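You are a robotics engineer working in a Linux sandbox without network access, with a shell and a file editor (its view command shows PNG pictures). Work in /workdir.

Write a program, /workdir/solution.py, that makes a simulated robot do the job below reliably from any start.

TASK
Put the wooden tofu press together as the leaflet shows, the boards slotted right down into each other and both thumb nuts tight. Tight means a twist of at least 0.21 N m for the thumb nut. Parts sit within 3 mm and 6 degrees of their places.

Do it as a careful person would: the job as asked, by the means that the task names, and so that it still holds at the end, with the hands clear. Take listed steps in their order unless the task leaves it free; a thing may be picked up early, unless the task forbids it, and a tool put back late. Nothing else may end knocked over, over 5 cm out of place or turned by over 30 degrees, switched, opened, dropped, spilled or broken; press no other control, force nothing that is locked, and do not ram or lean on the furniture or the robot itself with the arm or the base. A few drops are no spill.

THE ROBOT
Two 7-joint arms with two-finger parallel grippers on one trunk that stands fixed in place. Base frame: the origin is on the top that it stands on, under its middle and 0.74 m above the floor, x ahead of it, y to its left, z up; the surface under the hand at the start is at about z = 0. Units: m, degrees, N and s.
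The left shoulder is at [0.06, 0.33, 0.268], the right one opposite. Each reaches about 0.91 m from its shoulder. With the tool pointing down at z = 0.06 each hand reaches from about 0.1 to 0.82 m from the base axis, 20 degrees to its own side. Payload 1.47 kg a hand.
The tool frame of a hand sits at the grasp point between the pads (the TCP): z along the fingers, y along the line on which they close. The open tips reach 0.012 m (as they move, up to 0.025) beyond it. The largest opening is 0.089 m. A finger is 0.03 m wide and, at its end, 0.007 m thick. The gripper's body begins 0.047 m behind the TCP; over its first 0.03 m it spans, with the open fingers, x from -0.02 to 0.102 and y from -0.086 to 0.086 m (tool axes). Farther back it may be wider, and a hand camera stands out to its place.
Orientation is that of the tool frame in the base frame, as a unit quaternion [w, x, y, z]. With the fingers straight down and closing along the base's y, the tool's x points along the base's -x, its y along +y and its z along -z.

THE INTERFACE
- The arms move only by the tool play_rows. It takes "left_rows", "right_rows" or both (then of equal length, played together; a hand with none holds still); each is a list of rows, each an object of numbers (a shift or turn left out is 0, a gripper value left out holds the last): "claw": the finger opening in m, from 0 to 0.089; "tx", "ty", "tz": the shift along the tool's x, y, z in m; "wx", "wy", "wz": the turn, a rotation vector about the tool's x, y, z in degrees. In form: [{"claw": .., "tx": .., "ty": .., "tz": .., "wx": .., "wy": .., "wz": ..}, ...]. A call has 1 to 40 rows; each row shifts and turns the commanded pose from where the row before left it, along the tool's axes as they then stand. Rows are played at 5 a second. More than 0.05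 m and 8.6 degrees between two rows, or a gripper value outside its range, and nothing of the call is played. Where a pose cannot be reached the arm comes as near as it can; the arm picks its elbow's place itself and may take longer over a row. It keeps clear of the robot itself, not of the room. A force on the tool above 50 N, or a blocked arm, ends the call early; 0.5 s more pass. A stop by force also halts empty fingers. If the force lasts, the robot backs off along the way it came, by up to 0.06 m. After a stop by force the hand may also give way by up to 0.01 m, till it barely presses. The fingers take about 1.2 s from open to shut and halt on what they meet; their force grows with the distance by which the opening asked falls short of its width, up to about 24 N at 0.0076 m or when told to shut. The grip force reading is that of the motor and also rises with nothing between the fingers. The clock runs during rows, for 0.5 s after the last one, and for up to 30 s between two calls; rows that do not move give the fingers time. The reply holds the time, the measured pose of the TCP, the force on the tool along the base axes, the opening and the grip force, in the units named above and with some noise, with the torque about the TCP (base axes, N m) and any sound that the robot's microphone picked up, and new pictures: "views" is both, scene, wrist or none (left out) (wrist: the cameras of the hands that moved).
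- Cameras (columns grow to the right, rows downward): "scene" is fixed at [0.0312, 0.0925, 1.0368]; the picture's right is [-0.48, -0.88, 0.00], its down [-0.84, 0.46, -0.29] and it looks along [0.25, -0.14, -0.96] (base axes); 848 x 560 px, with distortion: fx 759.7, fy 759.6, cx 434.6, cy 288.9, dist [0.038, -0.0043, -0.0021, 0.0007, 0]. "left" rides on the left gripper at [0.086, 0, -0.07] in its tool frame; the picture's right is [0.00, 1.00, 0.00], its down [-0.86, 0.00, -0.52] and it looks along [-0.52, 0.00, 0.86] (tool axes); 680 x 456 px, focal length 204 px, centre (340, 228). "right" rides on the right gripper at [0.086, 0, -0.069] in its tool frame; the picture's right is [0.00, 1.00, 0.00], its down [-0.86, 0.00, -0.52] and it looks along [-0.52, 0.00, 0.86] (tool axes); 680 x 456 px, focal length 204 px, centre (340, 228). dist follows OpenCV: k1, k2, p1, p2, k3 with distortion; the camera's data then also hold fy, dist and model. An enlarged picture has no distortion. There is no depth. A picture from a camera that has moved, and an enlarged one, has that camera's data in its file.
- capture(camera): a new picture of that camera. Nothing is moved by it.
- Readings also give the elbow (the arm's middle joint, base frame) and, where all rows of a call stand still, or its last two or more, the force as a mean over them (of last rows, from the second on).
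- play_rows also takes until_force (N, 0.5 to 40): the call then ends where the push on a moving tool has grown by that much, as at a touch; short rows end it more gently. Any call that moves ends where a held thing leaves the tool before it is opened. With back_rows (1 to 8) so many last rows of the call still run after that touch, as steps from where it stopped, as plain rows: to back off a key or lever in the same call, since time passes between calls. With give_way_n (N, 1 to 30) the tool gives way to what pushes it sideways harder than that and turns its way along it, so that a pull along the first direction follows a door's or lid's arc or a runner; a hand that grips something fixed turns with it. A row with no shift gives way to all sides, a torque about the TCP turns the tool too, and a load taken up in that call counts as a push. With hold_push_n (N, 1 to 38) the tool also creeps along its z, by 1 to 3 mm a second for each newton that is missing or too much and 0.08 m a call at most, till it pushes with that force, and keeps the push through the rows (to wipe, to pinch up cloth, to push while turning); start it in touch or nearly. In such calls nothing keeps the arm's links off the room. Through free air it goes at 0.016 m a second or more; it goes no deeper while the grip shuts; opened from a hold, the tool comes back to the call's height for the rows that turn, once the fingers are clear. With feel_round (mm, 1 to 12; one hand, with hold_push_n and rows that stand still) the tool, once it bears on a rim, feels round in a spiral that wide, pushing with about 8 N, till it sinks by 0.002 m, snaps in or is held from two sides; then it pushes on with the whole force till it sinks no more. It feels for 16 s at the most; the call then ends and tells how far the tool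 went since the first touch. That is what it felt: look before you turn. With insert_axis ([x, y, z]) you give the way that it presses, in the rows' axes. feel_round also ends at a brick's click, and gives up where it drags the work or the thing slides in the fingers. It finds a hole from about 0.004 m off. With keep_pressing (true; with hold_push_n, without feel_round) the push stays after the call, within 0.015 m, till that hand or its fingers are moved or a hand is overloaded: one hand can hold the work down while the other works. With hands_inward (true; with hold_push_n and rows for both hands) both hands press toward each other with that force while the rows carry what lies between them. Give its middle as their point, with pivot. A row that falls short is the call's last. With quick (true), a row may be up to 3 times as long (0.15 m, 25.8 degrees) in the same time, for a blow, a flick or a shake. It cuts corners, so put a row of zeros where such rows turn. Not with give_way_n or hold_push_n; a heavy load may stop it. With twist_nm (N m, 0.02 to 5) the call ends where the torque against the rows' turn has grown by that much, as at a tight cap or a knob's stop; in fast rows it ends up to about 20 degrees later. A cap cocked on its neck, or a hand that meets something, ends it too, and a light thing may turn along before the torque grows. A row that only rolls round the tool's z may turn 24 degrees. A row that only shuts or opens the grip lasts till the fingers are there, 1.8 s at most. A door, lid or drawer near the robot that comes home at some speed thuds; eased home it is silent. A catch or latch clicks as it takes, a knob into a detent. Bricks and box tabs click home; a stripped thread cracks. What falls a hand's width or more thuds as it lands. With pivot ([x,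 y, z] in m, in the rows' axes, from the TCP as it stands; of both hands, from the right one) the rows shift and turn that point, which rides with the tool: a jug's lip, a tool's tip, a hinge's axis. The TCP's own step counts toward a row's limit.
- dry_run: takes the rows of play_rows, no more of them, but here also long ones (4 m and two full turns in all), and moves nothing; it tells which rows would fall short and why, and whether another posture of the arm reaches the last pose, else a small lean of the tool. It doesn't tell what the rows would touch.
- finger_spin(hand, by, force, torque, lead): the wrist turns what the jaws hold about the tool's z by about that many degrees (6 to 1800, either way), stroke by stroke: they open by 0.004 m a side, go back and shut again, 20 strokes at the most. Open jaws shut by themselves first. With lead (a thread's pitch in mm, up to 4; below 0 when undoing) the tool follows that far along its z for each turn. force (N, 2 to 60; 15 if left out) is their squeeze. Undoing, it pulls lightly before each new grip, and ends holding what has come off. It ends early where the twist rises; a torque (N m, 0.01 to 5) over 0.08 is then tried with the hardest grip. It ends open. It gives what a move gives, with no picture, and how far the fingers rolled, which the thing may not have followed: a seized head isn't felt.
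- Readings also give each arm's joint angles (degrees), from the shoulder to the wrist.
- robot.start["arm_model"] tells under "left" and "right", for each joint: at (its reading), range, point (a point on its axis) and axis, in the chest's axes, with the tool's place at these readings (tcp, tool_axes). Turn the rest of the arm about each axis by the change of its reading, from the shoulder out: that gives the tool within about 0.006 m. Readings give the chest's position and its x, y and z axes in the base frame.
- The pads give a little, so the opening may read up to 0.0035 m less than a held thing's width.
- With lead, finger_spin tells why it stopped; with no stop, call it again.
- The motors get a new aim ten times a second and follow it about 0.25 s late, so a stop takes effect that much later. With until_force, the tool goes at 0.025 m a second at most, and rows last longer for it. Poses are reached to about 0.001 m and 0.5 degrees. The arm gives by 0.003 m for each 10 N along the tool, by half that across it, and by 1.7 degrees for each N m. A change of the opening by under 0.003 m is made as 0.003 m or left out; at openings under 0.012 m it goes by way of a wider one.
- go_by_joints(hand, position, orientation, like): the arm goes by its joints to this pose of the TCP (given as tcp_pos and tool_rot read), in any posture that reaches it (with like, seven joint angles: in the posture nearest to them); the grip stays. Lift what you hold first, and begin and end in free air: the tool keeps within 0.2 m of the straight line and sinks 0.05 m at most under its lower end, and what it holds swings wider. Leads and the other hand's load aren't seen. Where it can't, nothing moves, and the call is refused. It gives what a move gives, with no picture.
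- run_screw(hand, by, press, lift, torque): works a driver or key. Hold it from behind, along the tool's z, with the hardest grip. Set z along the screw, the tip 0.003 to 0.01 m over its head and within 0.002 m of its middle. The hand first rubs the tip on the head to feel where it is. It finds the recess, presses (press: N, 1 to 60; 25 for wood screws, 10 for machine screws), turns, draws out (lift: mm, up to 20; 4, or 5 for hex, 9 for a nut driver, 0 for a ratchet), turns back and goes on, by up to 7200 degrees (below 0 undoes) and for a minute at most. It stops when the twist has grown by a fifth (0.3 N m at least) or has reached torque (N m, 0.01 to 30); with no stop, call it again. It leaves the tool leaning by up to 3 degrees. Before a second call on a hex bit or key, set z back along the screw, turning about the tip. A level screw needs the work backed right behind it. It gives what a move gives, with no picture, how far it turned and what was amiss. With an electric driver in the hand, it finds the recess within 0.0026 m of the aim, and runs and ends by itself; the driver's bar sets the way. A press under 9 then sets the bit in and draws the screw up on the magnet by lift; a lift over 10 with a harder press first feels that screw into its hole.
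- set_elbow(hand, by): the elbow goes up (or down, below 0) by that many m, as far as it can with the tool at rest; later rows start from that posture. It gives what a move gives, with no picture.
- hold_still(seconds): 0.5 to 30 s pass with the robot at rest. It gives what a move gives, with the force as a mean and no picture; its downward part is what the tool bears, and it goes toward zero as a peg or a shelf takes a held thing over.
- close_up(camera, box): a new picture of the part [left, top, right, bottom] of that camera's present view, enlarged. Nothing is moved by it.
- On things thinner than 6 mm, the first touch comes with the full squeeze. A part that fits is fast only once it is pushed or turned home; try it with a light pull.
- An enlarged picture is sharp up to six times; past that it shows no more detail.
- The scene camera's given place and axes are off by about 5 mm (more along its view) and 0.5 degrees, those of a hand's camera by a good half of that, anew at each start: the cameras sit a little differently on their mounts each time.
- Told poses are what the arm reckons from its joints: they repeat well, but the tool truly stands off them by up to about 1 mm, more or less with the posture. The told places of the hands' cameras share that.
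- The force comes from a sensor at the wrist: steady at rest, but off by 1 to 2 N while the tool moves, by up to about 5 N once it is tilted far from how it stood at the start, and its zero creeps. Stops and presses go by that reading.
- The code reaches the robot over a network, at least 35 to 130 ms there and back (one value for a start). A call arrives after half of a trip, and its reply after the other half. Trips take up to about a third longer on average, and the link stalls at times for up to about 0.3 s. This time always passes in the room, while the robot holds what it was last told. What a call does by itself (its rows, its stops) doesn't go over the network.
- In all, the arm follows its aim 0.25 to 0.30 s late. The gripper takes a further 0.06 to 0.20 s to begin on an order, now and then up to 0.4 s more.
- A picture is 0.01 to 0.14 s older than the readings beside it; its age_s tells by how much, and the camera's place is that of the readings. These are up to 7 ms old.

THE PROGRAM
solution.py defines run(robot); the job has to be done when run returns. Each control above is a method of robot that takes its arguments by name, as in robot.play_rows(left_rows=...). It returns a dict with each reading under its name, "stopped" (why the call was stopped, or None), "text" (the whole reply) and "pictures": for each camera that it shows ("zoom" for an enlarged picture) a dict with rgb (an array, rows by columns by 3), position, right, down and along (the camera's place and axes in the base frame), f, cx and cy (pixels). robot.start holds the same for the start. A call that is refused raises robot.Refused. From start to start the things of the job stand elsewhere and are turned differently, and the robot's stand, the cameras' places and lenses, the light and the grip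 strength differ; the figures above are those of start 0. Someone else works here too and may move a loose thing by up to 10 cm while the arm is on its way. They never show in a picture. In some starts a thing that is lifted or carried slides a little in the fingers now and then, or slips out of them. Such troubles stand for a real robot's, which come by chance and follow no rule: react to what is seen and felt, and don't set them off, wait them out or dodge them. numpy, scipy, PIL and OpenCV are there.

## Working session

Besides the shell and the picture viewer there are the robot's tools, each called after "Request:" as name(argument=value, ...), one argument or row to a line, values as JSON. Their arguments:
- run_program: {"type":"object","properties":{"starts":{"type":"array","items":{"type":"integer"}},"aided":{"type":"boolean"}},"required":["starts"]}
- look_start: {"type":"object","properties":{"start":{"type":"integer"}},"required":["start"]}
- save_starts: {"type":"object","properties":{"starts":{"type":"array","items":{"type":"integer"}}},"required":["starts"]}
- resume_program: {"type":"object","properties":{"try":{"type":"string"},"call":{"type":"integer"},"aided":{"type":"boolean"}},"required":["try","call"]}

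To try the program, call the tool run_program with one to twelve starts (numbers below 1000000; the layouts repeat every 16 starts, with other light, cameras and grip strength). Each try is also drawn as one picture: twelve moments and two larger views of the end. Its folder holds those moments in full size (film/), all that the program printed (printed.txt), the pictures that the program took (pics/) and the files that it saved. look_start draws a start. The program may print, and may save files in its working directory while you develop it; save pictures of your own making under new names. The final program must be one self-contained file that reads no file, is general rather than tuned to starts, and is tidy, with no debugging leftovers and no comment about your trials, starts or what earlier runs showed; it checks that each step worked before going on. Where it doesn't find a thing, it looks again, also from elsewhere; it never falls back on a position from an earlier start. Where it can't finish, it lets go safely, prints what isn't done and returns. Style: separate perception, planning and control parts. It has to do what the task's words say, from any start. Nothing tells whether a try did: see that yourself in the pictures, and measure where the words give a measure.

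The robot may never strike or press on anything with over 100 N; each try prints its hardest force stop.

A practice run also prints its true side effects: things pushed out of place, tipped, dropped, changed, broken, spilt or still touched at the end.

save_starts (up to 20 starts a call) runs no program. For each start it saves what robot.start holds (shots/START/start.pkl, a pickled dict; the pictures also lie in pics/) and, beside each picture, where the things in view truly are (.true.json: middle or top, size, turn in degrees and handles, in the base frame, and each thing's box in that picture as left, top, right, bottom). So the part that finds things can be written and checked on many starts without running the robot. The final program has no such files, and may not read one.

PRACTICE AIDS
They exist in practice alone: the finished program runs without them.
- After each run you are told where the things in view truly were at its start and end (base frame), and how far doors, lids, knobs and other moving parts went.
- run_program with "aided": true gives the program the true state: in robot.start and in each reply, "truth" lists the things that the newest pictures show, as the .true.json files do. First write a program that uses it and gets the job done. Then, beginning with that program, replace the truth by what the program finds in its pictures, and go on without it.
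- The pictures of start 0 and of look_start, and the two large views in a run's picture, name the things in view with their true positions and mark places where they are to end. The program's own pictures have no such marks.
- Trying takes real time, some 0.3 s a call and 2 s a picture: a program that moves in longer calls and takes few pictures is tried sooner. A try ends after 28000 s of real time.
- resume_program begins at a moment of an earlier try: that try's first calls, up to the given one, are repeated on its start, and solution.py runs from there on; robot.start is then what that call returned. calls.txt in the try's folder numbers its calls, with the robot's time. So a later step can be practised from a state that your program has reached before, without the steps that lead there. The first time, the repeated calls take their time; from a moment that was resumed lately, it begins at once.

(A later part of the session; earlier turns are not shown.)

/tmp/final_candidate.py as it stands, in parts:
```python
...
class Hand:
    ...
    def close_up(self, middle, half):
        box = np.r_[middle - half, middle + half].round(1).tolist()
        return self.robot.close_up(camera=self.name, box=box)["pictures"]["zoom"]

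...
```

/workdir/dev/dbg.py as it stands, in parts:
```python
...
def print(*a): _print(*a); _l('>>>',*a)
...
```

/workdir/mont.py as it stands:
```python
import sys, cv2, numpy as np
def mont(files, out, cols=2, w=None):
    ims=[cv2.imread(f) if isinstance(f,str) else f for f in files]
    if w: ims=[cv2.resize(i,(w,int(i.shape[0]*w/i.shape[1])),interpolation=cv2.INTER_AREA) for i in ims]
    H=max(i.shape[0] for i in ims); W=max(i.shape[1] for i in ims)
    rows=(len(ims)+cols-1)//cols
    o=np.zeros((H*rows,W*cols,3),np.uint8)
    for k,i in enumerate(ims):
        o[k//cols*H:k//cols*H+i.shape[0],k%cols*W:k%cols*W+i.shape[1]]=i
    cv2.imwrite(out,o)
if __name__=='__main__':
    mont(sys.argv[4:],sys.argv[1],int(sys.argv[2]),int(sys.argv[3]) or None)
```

View /workdir/pics/a.png

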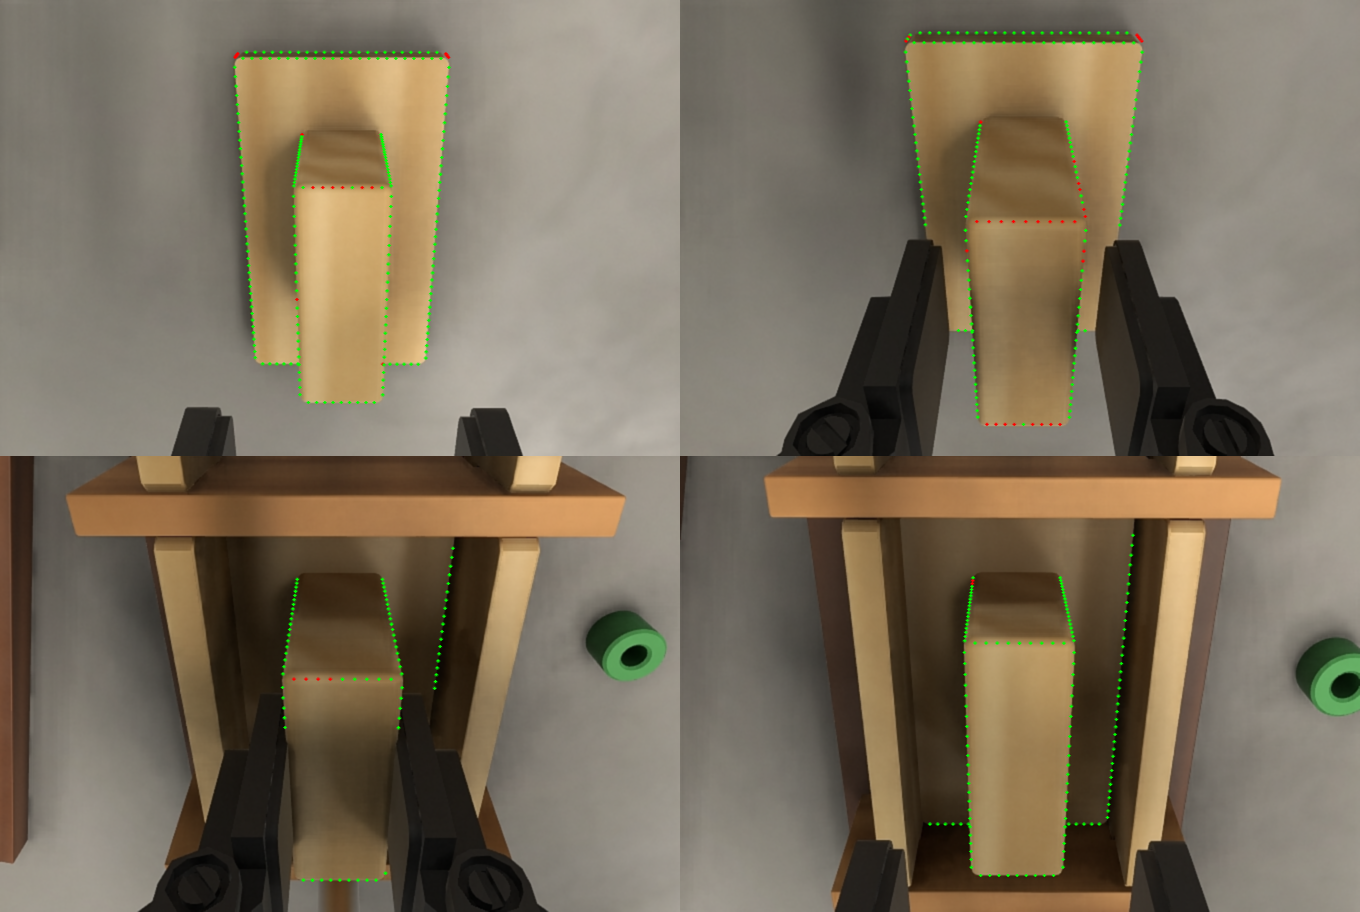

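```bash
cd /workdir; P=runs/055_start1012/pics; ls $P | grep png | tr '\n' ' ' | cut -c1-6000
```

```text
000_left.png 000_right.png 000_scene.png 001_zoom.png 003_zoom.png 015_left.png 016_zoom.png 017_zoom.png 018_zoom.png 019_zoom.png 020_zoom.png 021_zoom.png 022_right.png 023_zoom.png 024_zoom.png 025_zoom.png 026_zoom.png 027_zoom.png 028_zoom.png 035_zoom.png 039_zoom.png 045_zoom.png 047_zoom.png 050_zoom.png 051_zoom.png 053_zoom.png 054_zoom.png 057_zoom.png 058_zoom.png 061_zoom.png 062_zoom.png 075_zoom.png 078_zoom.png 084_zoom.png 087_zoom.png 089_zoom.png 090_zoom.png 099_zoom.png 100_zoom.png 103_zoom.png 104_zoom.png 108_zoom.png 109_zoom.png 112_zoom.png 113_zoom.png 119_zoom.png 123_zoom.png 128_zoom.png 131_zoom.png 133_zoom.png 134_zoom.png 141_zoom.png 142_zoom.png 144_zoom.png 145_zoom.png 151_zoom.png 152_zoom.png 155_zoom.png 156_zoom.png 166_zoom.png 170_zoom.png 175_zoom.png 182_zoom.png 184_zoom.png 185_zoom.png 189_zoom.png 190_zoom.png 196_zoom.png 197_zoom.png 204_zoom.png 205_zoom.png 208_zoom.png 209_zoom.png 216_zoom.png 219_zoom.png 225_zoom.png 228_zoom.png 237_zoom.png 240_zoom.png 245_zoom.png 248_zoom.png 250_zoom.png 251_zoom.png 254_zoom.png 255_zoom.png 257_zoom.png 258_zoom.png 267_zoom.png 268_zoom.png 271_zoom.png 272_zoom.png 278_zoom.png 281_zoom.png 286_zoom.png 289_zoom.png 292_zoom.png 293_zoom.png 296_zoom.png 297_zoom.png 305_zoom.png 306_zoom.png 310_zoom.png 311_zoom.png 318_zoom.png 321_zoom.png 326_zoom.png 331_zoom.png 333_zoom.png 334_zoom.png 336_zoom.png 337_zoom.png 339_zoom.png 340_zoom.png 343_zoom.png 344_zoom.png 351_zoom.png 354_zoom.png 359_zoom.png 362_zoom.png 364_zoom.png 365_zoom.png 367_zoom.png 368_zoom.png 373_zoom.png 374_zoom.png 377_zoom.png 378_zoom.png 386_zoom.png 390_zoom.png 396_left.png 397_zoom.png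 398_zoom.png 399_zoom.png 400_zoom.png 401_zoom.png 402_zoom.png 403_right.png 404_zoom.png 405_zoom.png 406_zoom.png 407_zoom.png 408_zoom.png 409_zoom.png 413_left.png 414_zoom.png 415_zoom.png 416_zoom.png 417_zoom.png 418_zoom.png 419_zoom.png 420_right.png 421_zoom.png 422_zoom.png 423_zoom.png 424_zoom.png 425_zoom.png 426_zoom.png 432_left.png 433_zoom.png 434_zoom.png 435_zoom.png 436_zoom.png 437_zoom.png 438_zoom.png 439_right.png 440_zoom.png 441_zoom.png 442_zoom.png 443_zoom.png 444_zoom.png 445_zoom.png 452_zoom.png 458_left.png 459_zoom.png 460_zoom.png 461_zoom.png 462_zoom.png 463_zoom.png 464_zoom.png 465_right.png 466_zoom.png 467_zoom.png 468_zoom.png 469_zoom.png 470_zoom.png 471_zoom.png 478_zoom.png 484_left.png 485_zoom.png 486_zoom.png 487_zoom.png 488_zoom.png 489_zoom.png 490_zoom.png 491_right.png 492_zoom.png 493_zoom.png 494_zoom.png 495_zoom.png 496_zoom.png 497_zoom.png 501_left.png 502_zoom.png 503_zoom.png 504_zoom.png 505_zoom.png 506_zoom.png 507_zoom.png 508_right.png 509_zoom.png 510_zoom.png 511_zoom.png 512_zoom.png 513_zoom.png 514_zoom.png 517_left.png 518_zoom.png 519_zoom.png 520_zoom.png 521_zoom.png 522_zoom.png 523_zoom.png 524_right.png 525_zoom.png 526_zoom.png 527_zoom.png 528_zoom.png 529_zoom.png 530_zoom.png 536_left.png 537_zoom.png 538_zoom.png 539_zoom.png 540_zoom.png 541_zoom.png 542_zoom.png 543_right.png 544_zoom.png 545_zoom.png 546_zoom.png 547_zoom.png 548_zoom.png 549_zoom.png 555_zoom.png 561_left.png 562_zoom.png 563_zoom.png 564_zoom.png 565_zoom.png 566_zoom.png 567_zoom.png 568_right.png 569_zoom.png 570_zoom.png 571_zoom.png 572_zoom.png 573_zoom.png 574_zoom.png 580_zoom.png 587_left.png 588_zoom.png 589_zoom.png 590_zoom.png 591_zoom.png 592_zoom.png 593_zoom.png 594_right.png 595_zoom.png 596_zoom.png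 597_zoom.png 598_zoom.png 599_zoom.png 600_zoom.png 
```

```bash
cd /workdir; P=runs/055_start1012/pics; python3 mont.py pics/a.png 2 900 $P/396_left.png $P/403_right.png $P/413_left.png $P/432_left.png
```

```text
(no output)
```

View /workdir/pics/a.png

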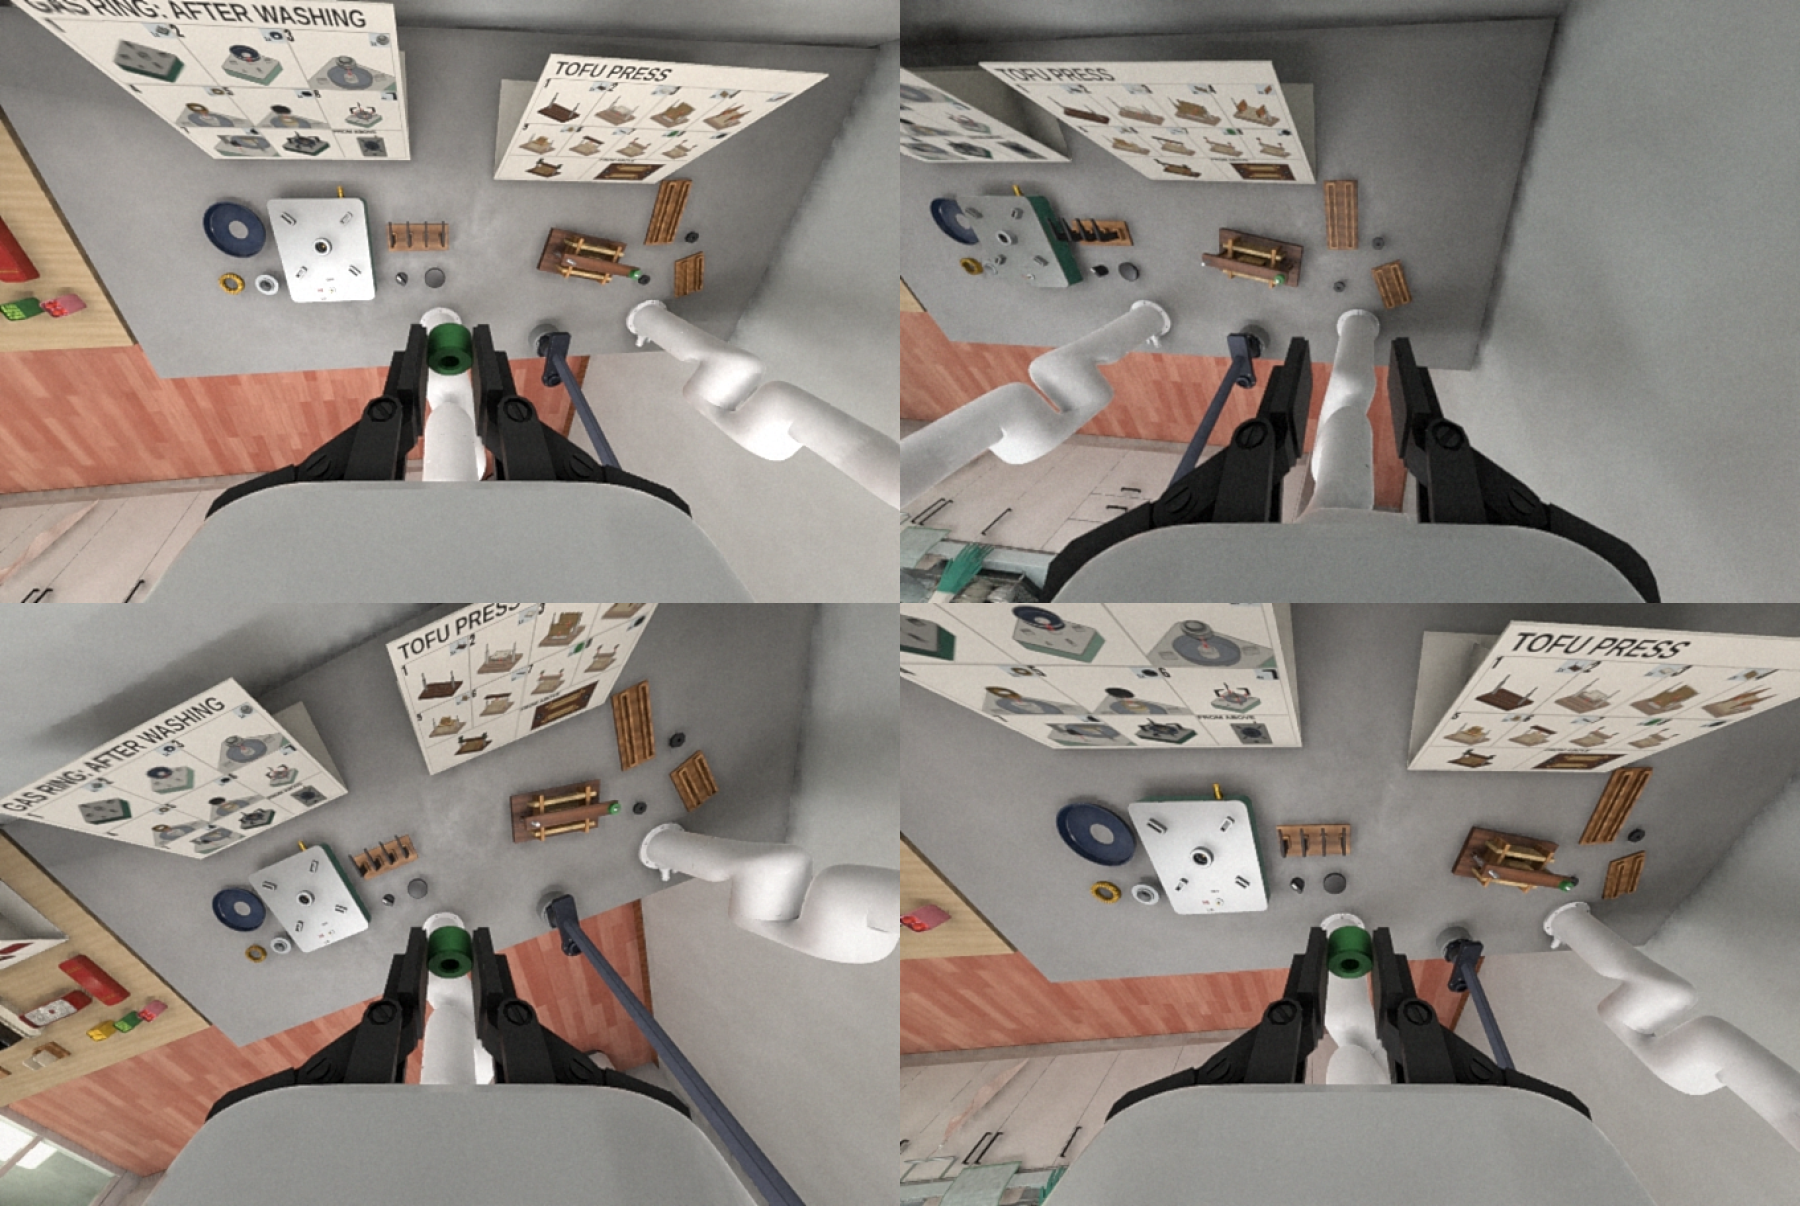

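```bash
cd /workdir; cat src/54_handle*; grep -n "BUFFER" src/* | head -30
```

```text
GUARD = 6.0    # newtons at which a move that should be free stops


class Taker:
    """Picks a part up, or slides it over the table."""

    SLIDING_PUSH = 6.0    # N
    MOST_PULL = 9.0

    def __init__(self, crew, transfer):
        self.crew, self.world, self.transfer = crew, crew.world, transfer
        self.hand = crew.hand_of(transfer.arm)
        self.thing, self.kind, self.grasp = transfer.thing, transfer.thing.kind, transfer.grasp

    def way_in(self, doubt):
        """Look at the part, and give the way to it as it lies now."""
        fit = sight_loose(self.hand, self.world, self.thing, doubt)
        if fit.support < 0.5 or fit.quality < 0.45:
            self.world.misses.append(self.thing.pose)
            raise Setback(f"the {self.kind.name} is not where it was")
        self.world.correct(self.thing, fit.pose)
        as_planned = fit.pose @ flat(0, 0, offset(fit.pose, self.transfer.pick.part)[5])
        for place in [fit.pose] + [as_planned] * self.kind.round:    # the pads can turn a round part
            way = pick_way(place, self.grasp)
            if self.crew.planner.still_free(self.transfer, way, self.hand.posture, self.crew.other(self.hand).posture):
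                return way
        self.hand.rise()
        raise Misfit(f"there is no room to grip the {self.kind.name} that way")

    def come_near(self):
        """Bring the hand to just above the part; gives the way on from there."""
        hand, pick = self.hand, self.transfer.pick
        way = pick_way(pick.part, self.grasp)
        self.crew.planner.tried.append(way.tight[0])
        hand.set_opening(self.grasp.opening)
        self.crew.travel(hand, pick.posture)
        self.thing.pose = pick.part
        hand.go(way.aloft[1], until_force=GUARD)
        way = self.way_in(5 * MM)
        hand.go(*way.aloft[1:], step=0.005, until_force=GUARD)
        return way

    def grip(self):
        """Shut the fingers, which centre the part and square it between them."""
        hand, planned = self.hand, self.grasp.held
        hand.set_opening(self.grasp.width - 1.5 * MM if self.kind.soft else 0.0)
        hand.play([{}])
        seen = inverse(hand.tool) @ self.thing.pose
        hand.taken = pose(np.where(Y_AXIS, planned[:3, 3], seen[:3, 3]),
                          turn_of(seen @ inverse(planned)) * Y_AXIS) @ pose(turn=planned[:3, :3])
        hand.load, hand.lay = replace(self.grasp, held=hand.taken), self.thing.pose
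        hand.check_load()
        self.world.loose.remove(self.thing)

    def take_hold(self):
        hand = self.hand
        hand.go(self.come_near().tight[0], step=0.004, until_force=GUARD)
        way = self.way_in(2 * MM)
        if distance(hand.tool, way.tight[0]) > 1.2 * MM:
            hand.ease_to(way.tight[0], until_force=GUARD)
        self.grip()

    def take(self):
        hand = self.hand
        self.take_hold()
        top, hover, lifted = pick_way(hand.part, hand.load).aloft
        if not hand.move(lifted, step=0.005, until_force=self.MOST_PULL):
            hand.check_load()
            hand.let_go(self.grasp.opening)
            raise Setback(f"the {self.kind.name} does not come free")
        hand.go(hover, top)
        watch_load(hand, self.world, [hand.look_at(apply(hand.part, self.kind.corners))])

    def slide(self):
        """Drag the thing along under the finger tips, till they meet something or run off it."""
        hand, shift = self.hand, self.transfer.shift
        self.crew.planner.slid.append((apply(self.thing.pose, self.kind.middle), shift))
        hand.move(raised(self.come_near().tight[0], -4 * MM), step=0.002, until_force=3)
        if not hand.stopped:
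            raise Setback(f"the finger tips do not meet the {self.kind.name}")
        pushing, start = {"hold_push_n": self.SLIDING_PUSH, "insert_axis": hand.downward}, hand.tool
        hand.play([{}] * 5, **pushing)
        count = round(np.linalg.norm(shift) / 0.01)
        for _ in range(count):
            hand.move(shifted(hand.tool, shift / count), step=0.003, **pushing)
            if hand.stopped or (start - hand.tool)[2, 3] > 15 * MM or np.hypot(*hand.force[:2]) > 2 * self.SLIDING_PUSH:
                break
        hand.rise()


def watch_load(hand, world, views):
    """See how the hand holds its part now; it is taken to have slid only if that fits clearly better."""
    load = hand.load
    fit, slid = sight_held(hand, world, views, hand.taken, 0.5 * MM), sight_held(hand, world, views, load.held, 6 * MM)
    if slid.quality > fit.quality + 0.12 and slid.support > fit.support:
        fit, hand.taken = slid, inverse(hand.tool) @ slid.pose
    if fit.support < 0.35 and load.kind.soft:
        hand.load = None
        raise Setback(f"the {load.kind.name} is not between the fingers")
    hand.load = replace(load, held=inverse(hand.tool) @ fit.pose)


def hand_over(crew, giver, posture):
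    """Hold the part out in that posture, and let the other hand take it by its top."""
    crew.travel(giver, posture)
    watch_load(giver, crew.world, [giver.look_at(apply(giver.part, giver.load.kind.corners))])
    transfer = crew.planner.taking_over(giver.arm, giver.load, giver.posture)
    if not transfer:
        raise Setback(f"the other hand does not get at the {giver.load.kind.name}")
    crew.world.loose.append(transfer.thing)
    Taker(crew, transfer).take_hold()
    giver.let_go(giver.load.opening)
    giver.go(giver.tool @ pose((0, 0, -0.11)), step=0.01, until_force=GUARD)


def set_down(crew, hand, reach):
    """Set the hand's part down on the table."""
    crew.travel(hand, reach.posture)
    watch_load(hand, crew.world, [hand.look_at(apply(hand.part, hand.load.kind.corners))])
    grasp = hand.load
    way = table_way(reach.part, grasp)
    hand.go(*way.aloft, until_force=GUARD)
    hand.move(raised(way.tight[0], -3 * MM), step=0.002, until_force=3)
    hand.check_load()
    crew.world.loose.append(Thing(grasp.kind, reach.part))
    hand.let_go(grasp.opening)
    hand.go(*pick_way(hand.tool @ grasp.held, grasp).aloft[::-1], step=0.01)


class Fitter:
    """Builds the hand's part into the press."""

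    ABOVE = 4 * MM         # how far above a gate a part is lined up
    IN_LINE = 0.5 * MM
    HOME = 2.5 * MM
    ASIDES = np.array([(0, 0), (0, 0), (1, 0), (-1, 0), (0, 1), (0, -1), (2, 0), (-2, 0)])

    def __init__(self, crew, hand, step, reach):
        self.crew, self.world, self.hand, self.step, self.kind = crew, crew.world, hand, step, step.kind
        self.posture, self.stroke = reach.posture, reach.stroke
        self.seat = flat(*step.seat[:2, 3], yaw_of(inverse(self.world.base.pose) @ reach.part), step.seat[2, 3])

    @property
    def target(self):
        return self.world.base.pose @ self.seat

    @property
    def height(self):
        """How far the held part is above its seat."""
        return self.hand.part[2, 3] - self.target[2, 3]

    def watch_base(self, views, doubt, blockers=()):
        fit = sight_base(self.hand, self.world, views, blockers, doubt)
        if fit.support < 0.45 or fit.weakest < 0.15:
            raise Setback("the base is not where it was")
        self.world.base.pose = flat(*fit.pose[:2, 3], yaw_of(fit.pose), fit.pose[2, 3])

    def look(self, points):
        """A view of the whole base and a closer one of the points."""
        return [self.hand.look_at(apply(self.world.base.pose, BASE.corners)), self.hand.look_at(points)]

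    def measure(self):
        """See how the held part stands to the base."""
        hand, corners = self.hand, self.kind.corners
        mouth = apply(raised(self.target, min(self.step.gates[0], self.height)), corners * (1, 1, 0))
        views = self.look(np.r_[apply(hand.part, corners), mouth])
        watch_load(hand, self.world, views)
        self.watch_base(views, 2 * MM)
        if self.kind.round:
            self.seat = flat(*self.seat[:2, 3], yaw_of(inverse(self.world.base.pose) @ hand.part), self.seat[2, 3])

    def line_up(self, height, aside):
        """Bring the part to that height above its seat, as nearly as the arm's play allows."""
        hand, goal = self.hand, self.target @ pose((*aside, height))
        for _ in range(6):
            miss = apply(hand.part, self.kind.corners) - apply(goal, self.kind.corners)
            if np.hypot(*miss[:, :2].T).max() < self.IN_LINE and np.abs(miss[:, 2]).max() < 1.5 * MM:
                break
            hand.ease_to(hand.load.tool_at(goal), until_force=GUARD)
            hand.check_load()

    def lower(self, height):
        """Go straight down to that height above the seat, or till the part meets something, and look."""
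        hand = self.hand
        hand.move(raised(hand.tool, height - self.height), step=1.5 * MM, until_force=self.step.push)
        hand.check_load()
        self.measure()

    def approach(self):
        hand = self.hand
        self.crew.travel(hand, self.posture)
        views = [hand.look_at(apply(self.world.base.pose, BASE.corners), 15 * MM)]
        self.watch_base(views, 6 * MM)
        way = place_way(self.target, hand.load, self.step, self.stroke)
        self.crew.planner.tried.append(way.tight[0])
        if np.isinf(Planner.crowding(way, hand.load, Room(self.world.solids()), -0.5 * MM)):
            raise Setback(f"there is no room to set the {self.kind.name} in")
        hand.go(*way.aloft, until_force=GUARD)
        self.measure()

    def pass_gate(self, gate, aside):
        """Lead the part through a gate, on to just above the next one or to its seat; tells whether it got through."""
        step = self.step
        then = max([other + self.ABOVE for other in step.gates if other < gate], default=-3 * MM)
        enough = gate - step.entry if step.entry and then < 0 else max(then, 0) + self.HOME
        self.line_up(gate + self.ABOVE, aside)
        self.lower(then)
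        if self.height > enough and step.feels:
            self.hand.feel_round(max(step.push, 8.0))
            self.lower(then)
        return self.height < enough

    def insert(self):
        """Lead the part through its gates; where it sticks, back off and try again a little to one side."""
        gates = list(self.step.gates)
        self.line_up(gates[0] + self.ABOVE, (0, 0))
        self.measure()
        for aside in self.ASIDES * self.step.play:
            while gates and self.pass_gate(gates[0], aside):
                gates.pop(0)
            if not gates:
                return
            self.hand.go(raised(self.hand.tool, gates[0] + self.ABOVE - self.height), step=0.003)
        raise Setback(f"the {self.kind.name} does not go in")

    def press_home(self):
        """Press on the part's top with the finger tips, on either side in turn; tells whether it is felt to be home."""
        hand, top, felt = self.hand, self.kind.corners[:, 2].max(), []
        hand.set_opening(0.0)
        points = apply(hand.tool, hand_points(0.0, 3 * MM))
        tips = shifted(hand.tool, -points[points[:, 2] < points[:, 2].min() + MM].mean(0))
        for x in np.array([-1, 1, -1, 1, -1]) * 23 * MM:
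            home = shifted(tips, apply(self.target, (x, 0, top)))
            above = raised(home, self.step.gates[-1] + 10 * MM)
            hand.go(above, step=0.01, until_force=GUARD)
            hand.move(raised(home, -5 * MM), step=0.002, until_force=12)
            felt.append(abs(hand.tool[2, 3] - home[2, 3]) < self.HOME)
            hand.go(above, step=0.01)
            if felt[-2:] == [True, True]:
                return True
        return False

    def look_at_seat(self, doubt):
        """With the part let go in its place: see where the base stands now; gives the views."""
        views = self.look(apply(self.target, self.kind.corners))
        self.watch_base(views, doubt, [(self.kind.shape, self.target)])
        return views

    def looks_right(self):
        """Look at how the part sits; a nut, which has been felt to be tight, gets the benefit of the doubt."""
        fit = sight_seated(self.hand, self.world, self.look_at_seat(2 * MM), self.kind, self.target)
        miss = apply(fit.pose, self.kind.corners) - apply(self.target, self.kind.corners)
        return miss[:, 2].max() < 3 * MM if fit.support > 0.6 else self.step.screwed

    def finish(self):
        """Screw the held part home if it is a nut, let go, and see to it that the part sits right."""
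        hand, opening = self.hand, self.hand.load.opening
        home = self.height < self.HOME or self.kind.round
        if self.step.screwed:
            Screwer(self).screw_home()
        hand.let_go(opening)
        hand.go(raised(hand.tool, self.step.gates[0] + PLACE_HOVER), step=0.005, until_force=GUARD)
        if not (home and self.looks_right()) and (self.kind.round or not (self.press_home() or self.looks_right())):
            raise Setback(f"the {self.kind.name} does not sit right")
        self.world.built.append(Thing(self.kind, self.seat))
        hand.rise()

    def build_in(self):
        self.approach()
        self.insert()
        self.finish()

    def take_over(self, transfer):
        """Go on with a part that is in its place already, but perhaps not home."""
        Taker(self.crew, transfer).take_hold()
        self.measure()
        if not self.step.screwed:
            self.lower(-3 * MM)
        self.finish()


class Screwer:
    """Runs the hand's nut, which rests on its thread, down to its seat and tightens it."""

    PUSH = 5.0         # N; keeps the base from turning along, and takes little from the grip
    TIGHT = 0.21       # N m
    AMPLE = 0.32
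    OPEN = 40 * MM
    MOST_TURN = 4000 * DEG

    def __init__(self, fitter):
        self.fitter, self.hand, self.stroke = fitter, fitter.hand, fitter.stroke
        self.start = flat(0, 0, yaw_of(self.hand.tool) - np.pi, self.hand.load.tool_at(fitter.target)[2, 3]) @ DOWN

    def turn_back(self):
        """Let the nut go, and bring the hand to where a stroke begins."""
        hand, start = self.hand, shifted(self.start, self.fitter.target[:3, 3] * (1, 1, 0))
        if hand.opening < NUT.holds[0].width - 4 * MM:
            hand.set_opening(self.OPEN)
            raise Setback("the thumb nut is not between the fingers")
        hand.roll(offset(hand.tool, start)[5], [{"claw": self.OPEN}])
        if distance(hand.tool, start) > MM:
            hand.ease_to(start)

    def centre(self):
        """The strokes can shift the base; a hand that stands off the nut's axis would then drag it about."""
        self.fitter.look_at_seat(5 * MM)
        self.turn_back()

    def brisk_stroke(self):
        """Tells whether the nut turned freely."""
        free = self.hand.roll(self.stroke, [{"claw": 0.0}], twist_nm=0.12)
        self.turn_back()
        return free

    def slow_stroke(self):
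        """Turn till the torque is ample or the pads ride up over the nut's lobes; gives the torque that it bore."""
        hand, step, window = self.hand, 2.5 * DEG, 4
        at_rest, twists = hand.mean_twist(5), []
        hand.set_opening(0.0)
        narrowest = hand.opening
        hand.play([{}] * 4, hold_push_n=self.PUSH)
        while len(twists) * step < self.stroke:
            hand.play([{"wz": step / DEG}, {}], hold_push_n=self.PUSH)
            twists.append(hand.twist - at_rest)
            narrowest = min(narrowest, hand.opening)
            borne = np.convolve(twists, np.ones(window) / window)
            slipping = narrowest < NUT.holds[0].width + 0.3 * MM and hand.opening > narrowest + 0.7 * MM
            if slipping or borne.max() > self.AMPLE or (borne > 0.15).sum() * step > 50 * DEG:
                break
        self.turn_back()
        return borne.max()

    def screw_home(self):
        hand = self.hand
        hand.play_all([{"wz": self.stroke / DEG / 12, "tz": 0.1 * MM}] * 12, twist_nm=0.15)
        hand.load = None
        self.turn_back()
        resisted = 0.0    # the turn of the strokes in which it has been hard to turn
        for count in range(int(self.MOST_TURN / self.stroke)):
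            free = not resisted and self.brisk_stroke()
            if not free or count % 6 == 3:
                self.centre()
            if not free:
                borne = self.slow_stroke()
                resisted += self.stroke * (borne > 0.15)
                if borne > self.TIGHT + 0.03 or (resisted > 200 * DEG and borne > self.TIGHT):
                    return
                if resisted > 400 * DEG:
                    break
        raise Setback("the thumb nut does not get tight")
src/22_kit.py:205:BUFFER = Kind("buffer", collar_shape(11 * MM, 4.6 * MM, 16 * MM), "green", 16, collar_holds(22 * MM, 16 * MM),
src/22_kit.py:250:    *both_sides(BUFFER, POST_X, 0, POST_SHOULDER + 14 * MM, 0, (26 * MM,), 6.0,
src/22_kit.py:251:                (replace(BUFFER.holds[0], lean=10 * DEG),), 16 * MM),
src/38_world.py:168:        for kind in (PLUNGER, BAR, PLATE, BUFFER, NUT):
```

```bash
cd /workdir; P=runs/055_start1012/pics; python3 mont.py pics/a.png 3 600 $P/351_zoom.png $P/354_zoom.png $P/359_zoom.png $P/386_zoom.png $P/390_zoom.png $P/452_zoom.png; cat $P/390_zoom.json; sed -n '335,356p' runs/055_start1012/calls.txt
```

```text
{"position": [0.1671, -0.1224, 0.0844], "right": [-0.9242, -0.382, 0.0025], "down": [-0.2866, 0.6975, 0.6567], "along": [-0.2526, 0.6062, -0.7542], "f": 1221.6, "cx": 345.1, "cy": 21.0, "age_s": 0.104}335 600.2 s play_rows
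336 602.9 s play_rows
337 603.0 s close_up
338 603.0 s close_up
339 604.8 s play_rows
340 608.3 s go_by_joints
341 610.1 s go_by_joints
342 612.2 s play_rows
343 614.1 s go_by_joints
344 615.8 s go_by_joints
345 620.7 s play_rows
346 620.8 s close_up
347 624.2 s play_rows
348 625.8 s play_rows
349 625.8 s close_up
350 627.1 s play_rows
351 628.0 s play_rows
352 632.3 s play_rows
353 634.2 s go_by_joints
354 635.8 s go_by_joints
355 635.8 s capture
356 635.9 s close_up
```

View /workdir/pics/a.png

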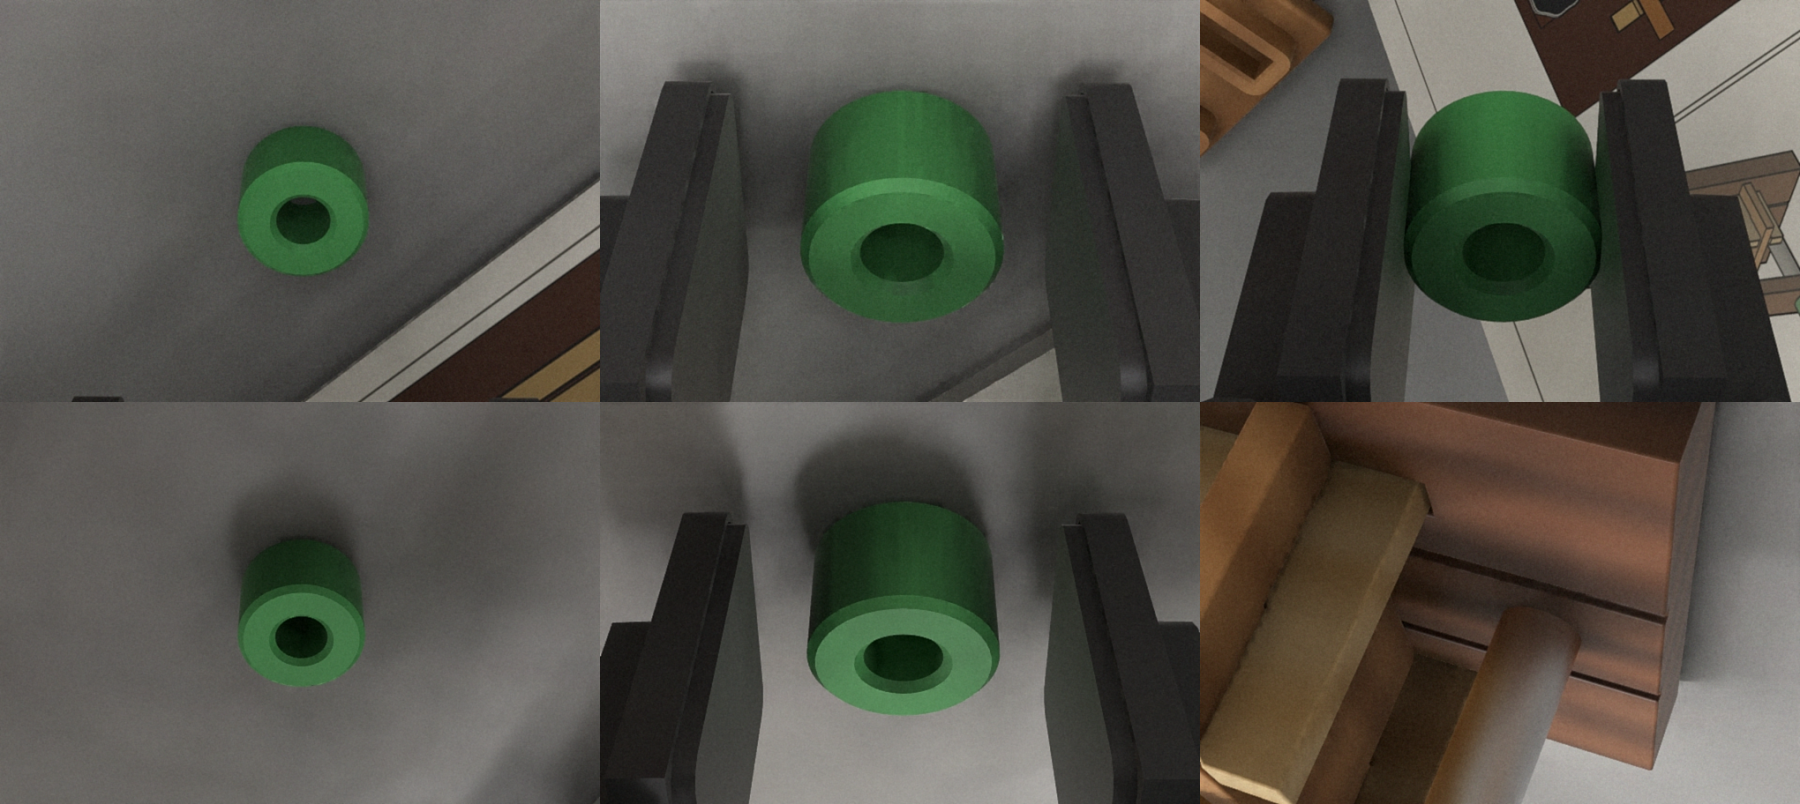

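```bash
cd /workdir; cat > solution.py <<'EOF'
def run(robot):
    print(robot.start["text"])
    for i in range(4):
        r = robot.play_rows(left_rows=[{}])
        print(r["time_s"], r["left_gripper_width"], r["left_gripper_force"], r["right_gripper_width"], r["stopped"])
    robot.close_up(camera="left", box=[283, 220, 397, 296])
EOF
```

```text
(no output)
```

Request:
resume_program(
  try="055_start1012",
  call=350,
)

```text
start 1012: the program ran to its end; ended at 630 s after 5 calls; force stops 0; side effects: tp buffer1 is still touched; picture: runs/056_start1012/film.png
truly, at the start (base frame, m): tofu press base middle [0.268, -0.062, 0.067], turned -102.0 degrees; drain plate middle [0.373, 0.162, 0.006], turned -34.0 degrees; long side board middle [0.378, -0.263, 0.04], turned -178.0 degrees; short end board middle [0.191, -0.402, 0.035], turned -159.0 degrees; long side board middle [0.379, -0.305, 0.04], turned -178.0 degrees; short end board middle [0.206, -0.441, 0.035], turned -159.0 degrees; wooden plunger middle [0.135, 0.213, 0.029], turned 47.0 degrees; press bar middle [0.38, -0.085, 0.007], turned -90.0 degrees; rubber buffer middle [0.422, -0.129, 0.008], turned 113.0 degrees; rubber buffer middle [0.129, -0.031, 0.008], turned 61.0 degrees; thumb nut middle [0.191, -0.275, 0.009], turned 71.0 degrees; thumb nut middle [0.314, -0.378, 0.009], turned 78.0 degrees; leaflet middle [0.554, -0.014, 0.133], turned -91.0 degrees; short board rack middle [0.199, -0.421, 0.01], turned -69.0 degrees; iron pot prong middle [0.345, 0.325, 0.044], turned -180.0 degrees; iron pot prong middle [0.345, 0.365, 0.044], turned -180.0 degrees
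truly, at the end (base frame, m): tofu press base middle [0.268, -0.062, 0.067], turned -102.0 degrees; drain plate middle [0.268, -0.063, 0.029], turned -102.0 degrees; long side board middle [0.234, -0.055, 0.043], turned -102.0 degrees; short end board middle [0.278, -0.008, 0.048], turned -12.0 degrees; long side board middle [0.301, -0.069, 0.043], turned -102.0 degrees; short end board middle [0.256, -0.115, 0.048], turned 168.0 degrees; wooden plunger middle [0.268, -0.06, 0.064], turned -102.0 degrees; press bar middle [0.268, -0.061, 0.102], turned 78.0 degrees; rubber buffer middle [0.249, -0.148, 0.117], turned 64.0 degrees; rubber buffer middle [0.129, -0.031, 0.008], turned 62.0 degrees; thumb nut middle [0.191, -0.275, 0.009], turned 71.0 degrees; thumb nut middle [0.314, -0.378, 0.009], turned 78.0 degrees; long board rack middle [0.379, -0.284, 0.01], turned -88.0 degrees; burner cap middle [0.215, 0.345, 0.008], turned 90.0 degrees; short board rack middle [0.199, -0.421, 0.01], turned -69.0 degrees; iron pot prong middle [0.345, 0.325, 0.044], turned -180.0 degrees
time_s: 627.1
left_tcp_pos: [0.1301, -0.0324, 0.0299]
left_tool_rot: [-0.047, 0.828, -0.554, -0.072]
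left_force: [0.0, 0.1, 0.8]
left_mean force: [-0.15, 0.06, 0.61]
left_wrist_torque: [0.0, -0.01, -0.01]
left_gripper_width: 0.0207
left_gripper_force: 8.6
left_joint angles: [94.7, 10.3, -16.1, 140.9, 7.7, 39.1, 4.7]
left_elbow: [0.0659, 0.227, 0.5471]
right_tcp_pos: [0.3918, -0.3605, 0.6229]
right_tool_rot: [-0.042, 0.998, -0.003, 0.052]
right_force: [0.8, 0.2, 1.2]
right_mean force: [0.82, 0.14, 1.14]
right_wrist_torque: [-0.03, 0.16, 0.0]
right_gripper_width: 0.0359
right_gripper_force: 0.1
right_joint angles: [75.5, -2.4, -81.0, 44.7, 3.9, 130.2, -2.5]
right_elbow: [0.1091, -0.3472, 0.5611]
left joints allow a turn about the tool's z of: [180.0, -200.0]
chest position: [-0.0, -0.0001, 0.268]
chest axes: [[1.0, 0.0, 0.0], [0.0, 1.0, 0.0], [0.0, 0.0, 1.0]]
head pan, tilt: [-11.7, 64.9]
628.0 0.0296 0.8 0.0359 stopped in row 1 (left hand): the held thing left the tool; the commanded pose is now the measured one
628.7 0.0211 2.7 0.0359 None
629.5 0.0211 3.1 0.0359 None
630.2 0.0211 3.1 0.0359 None
```

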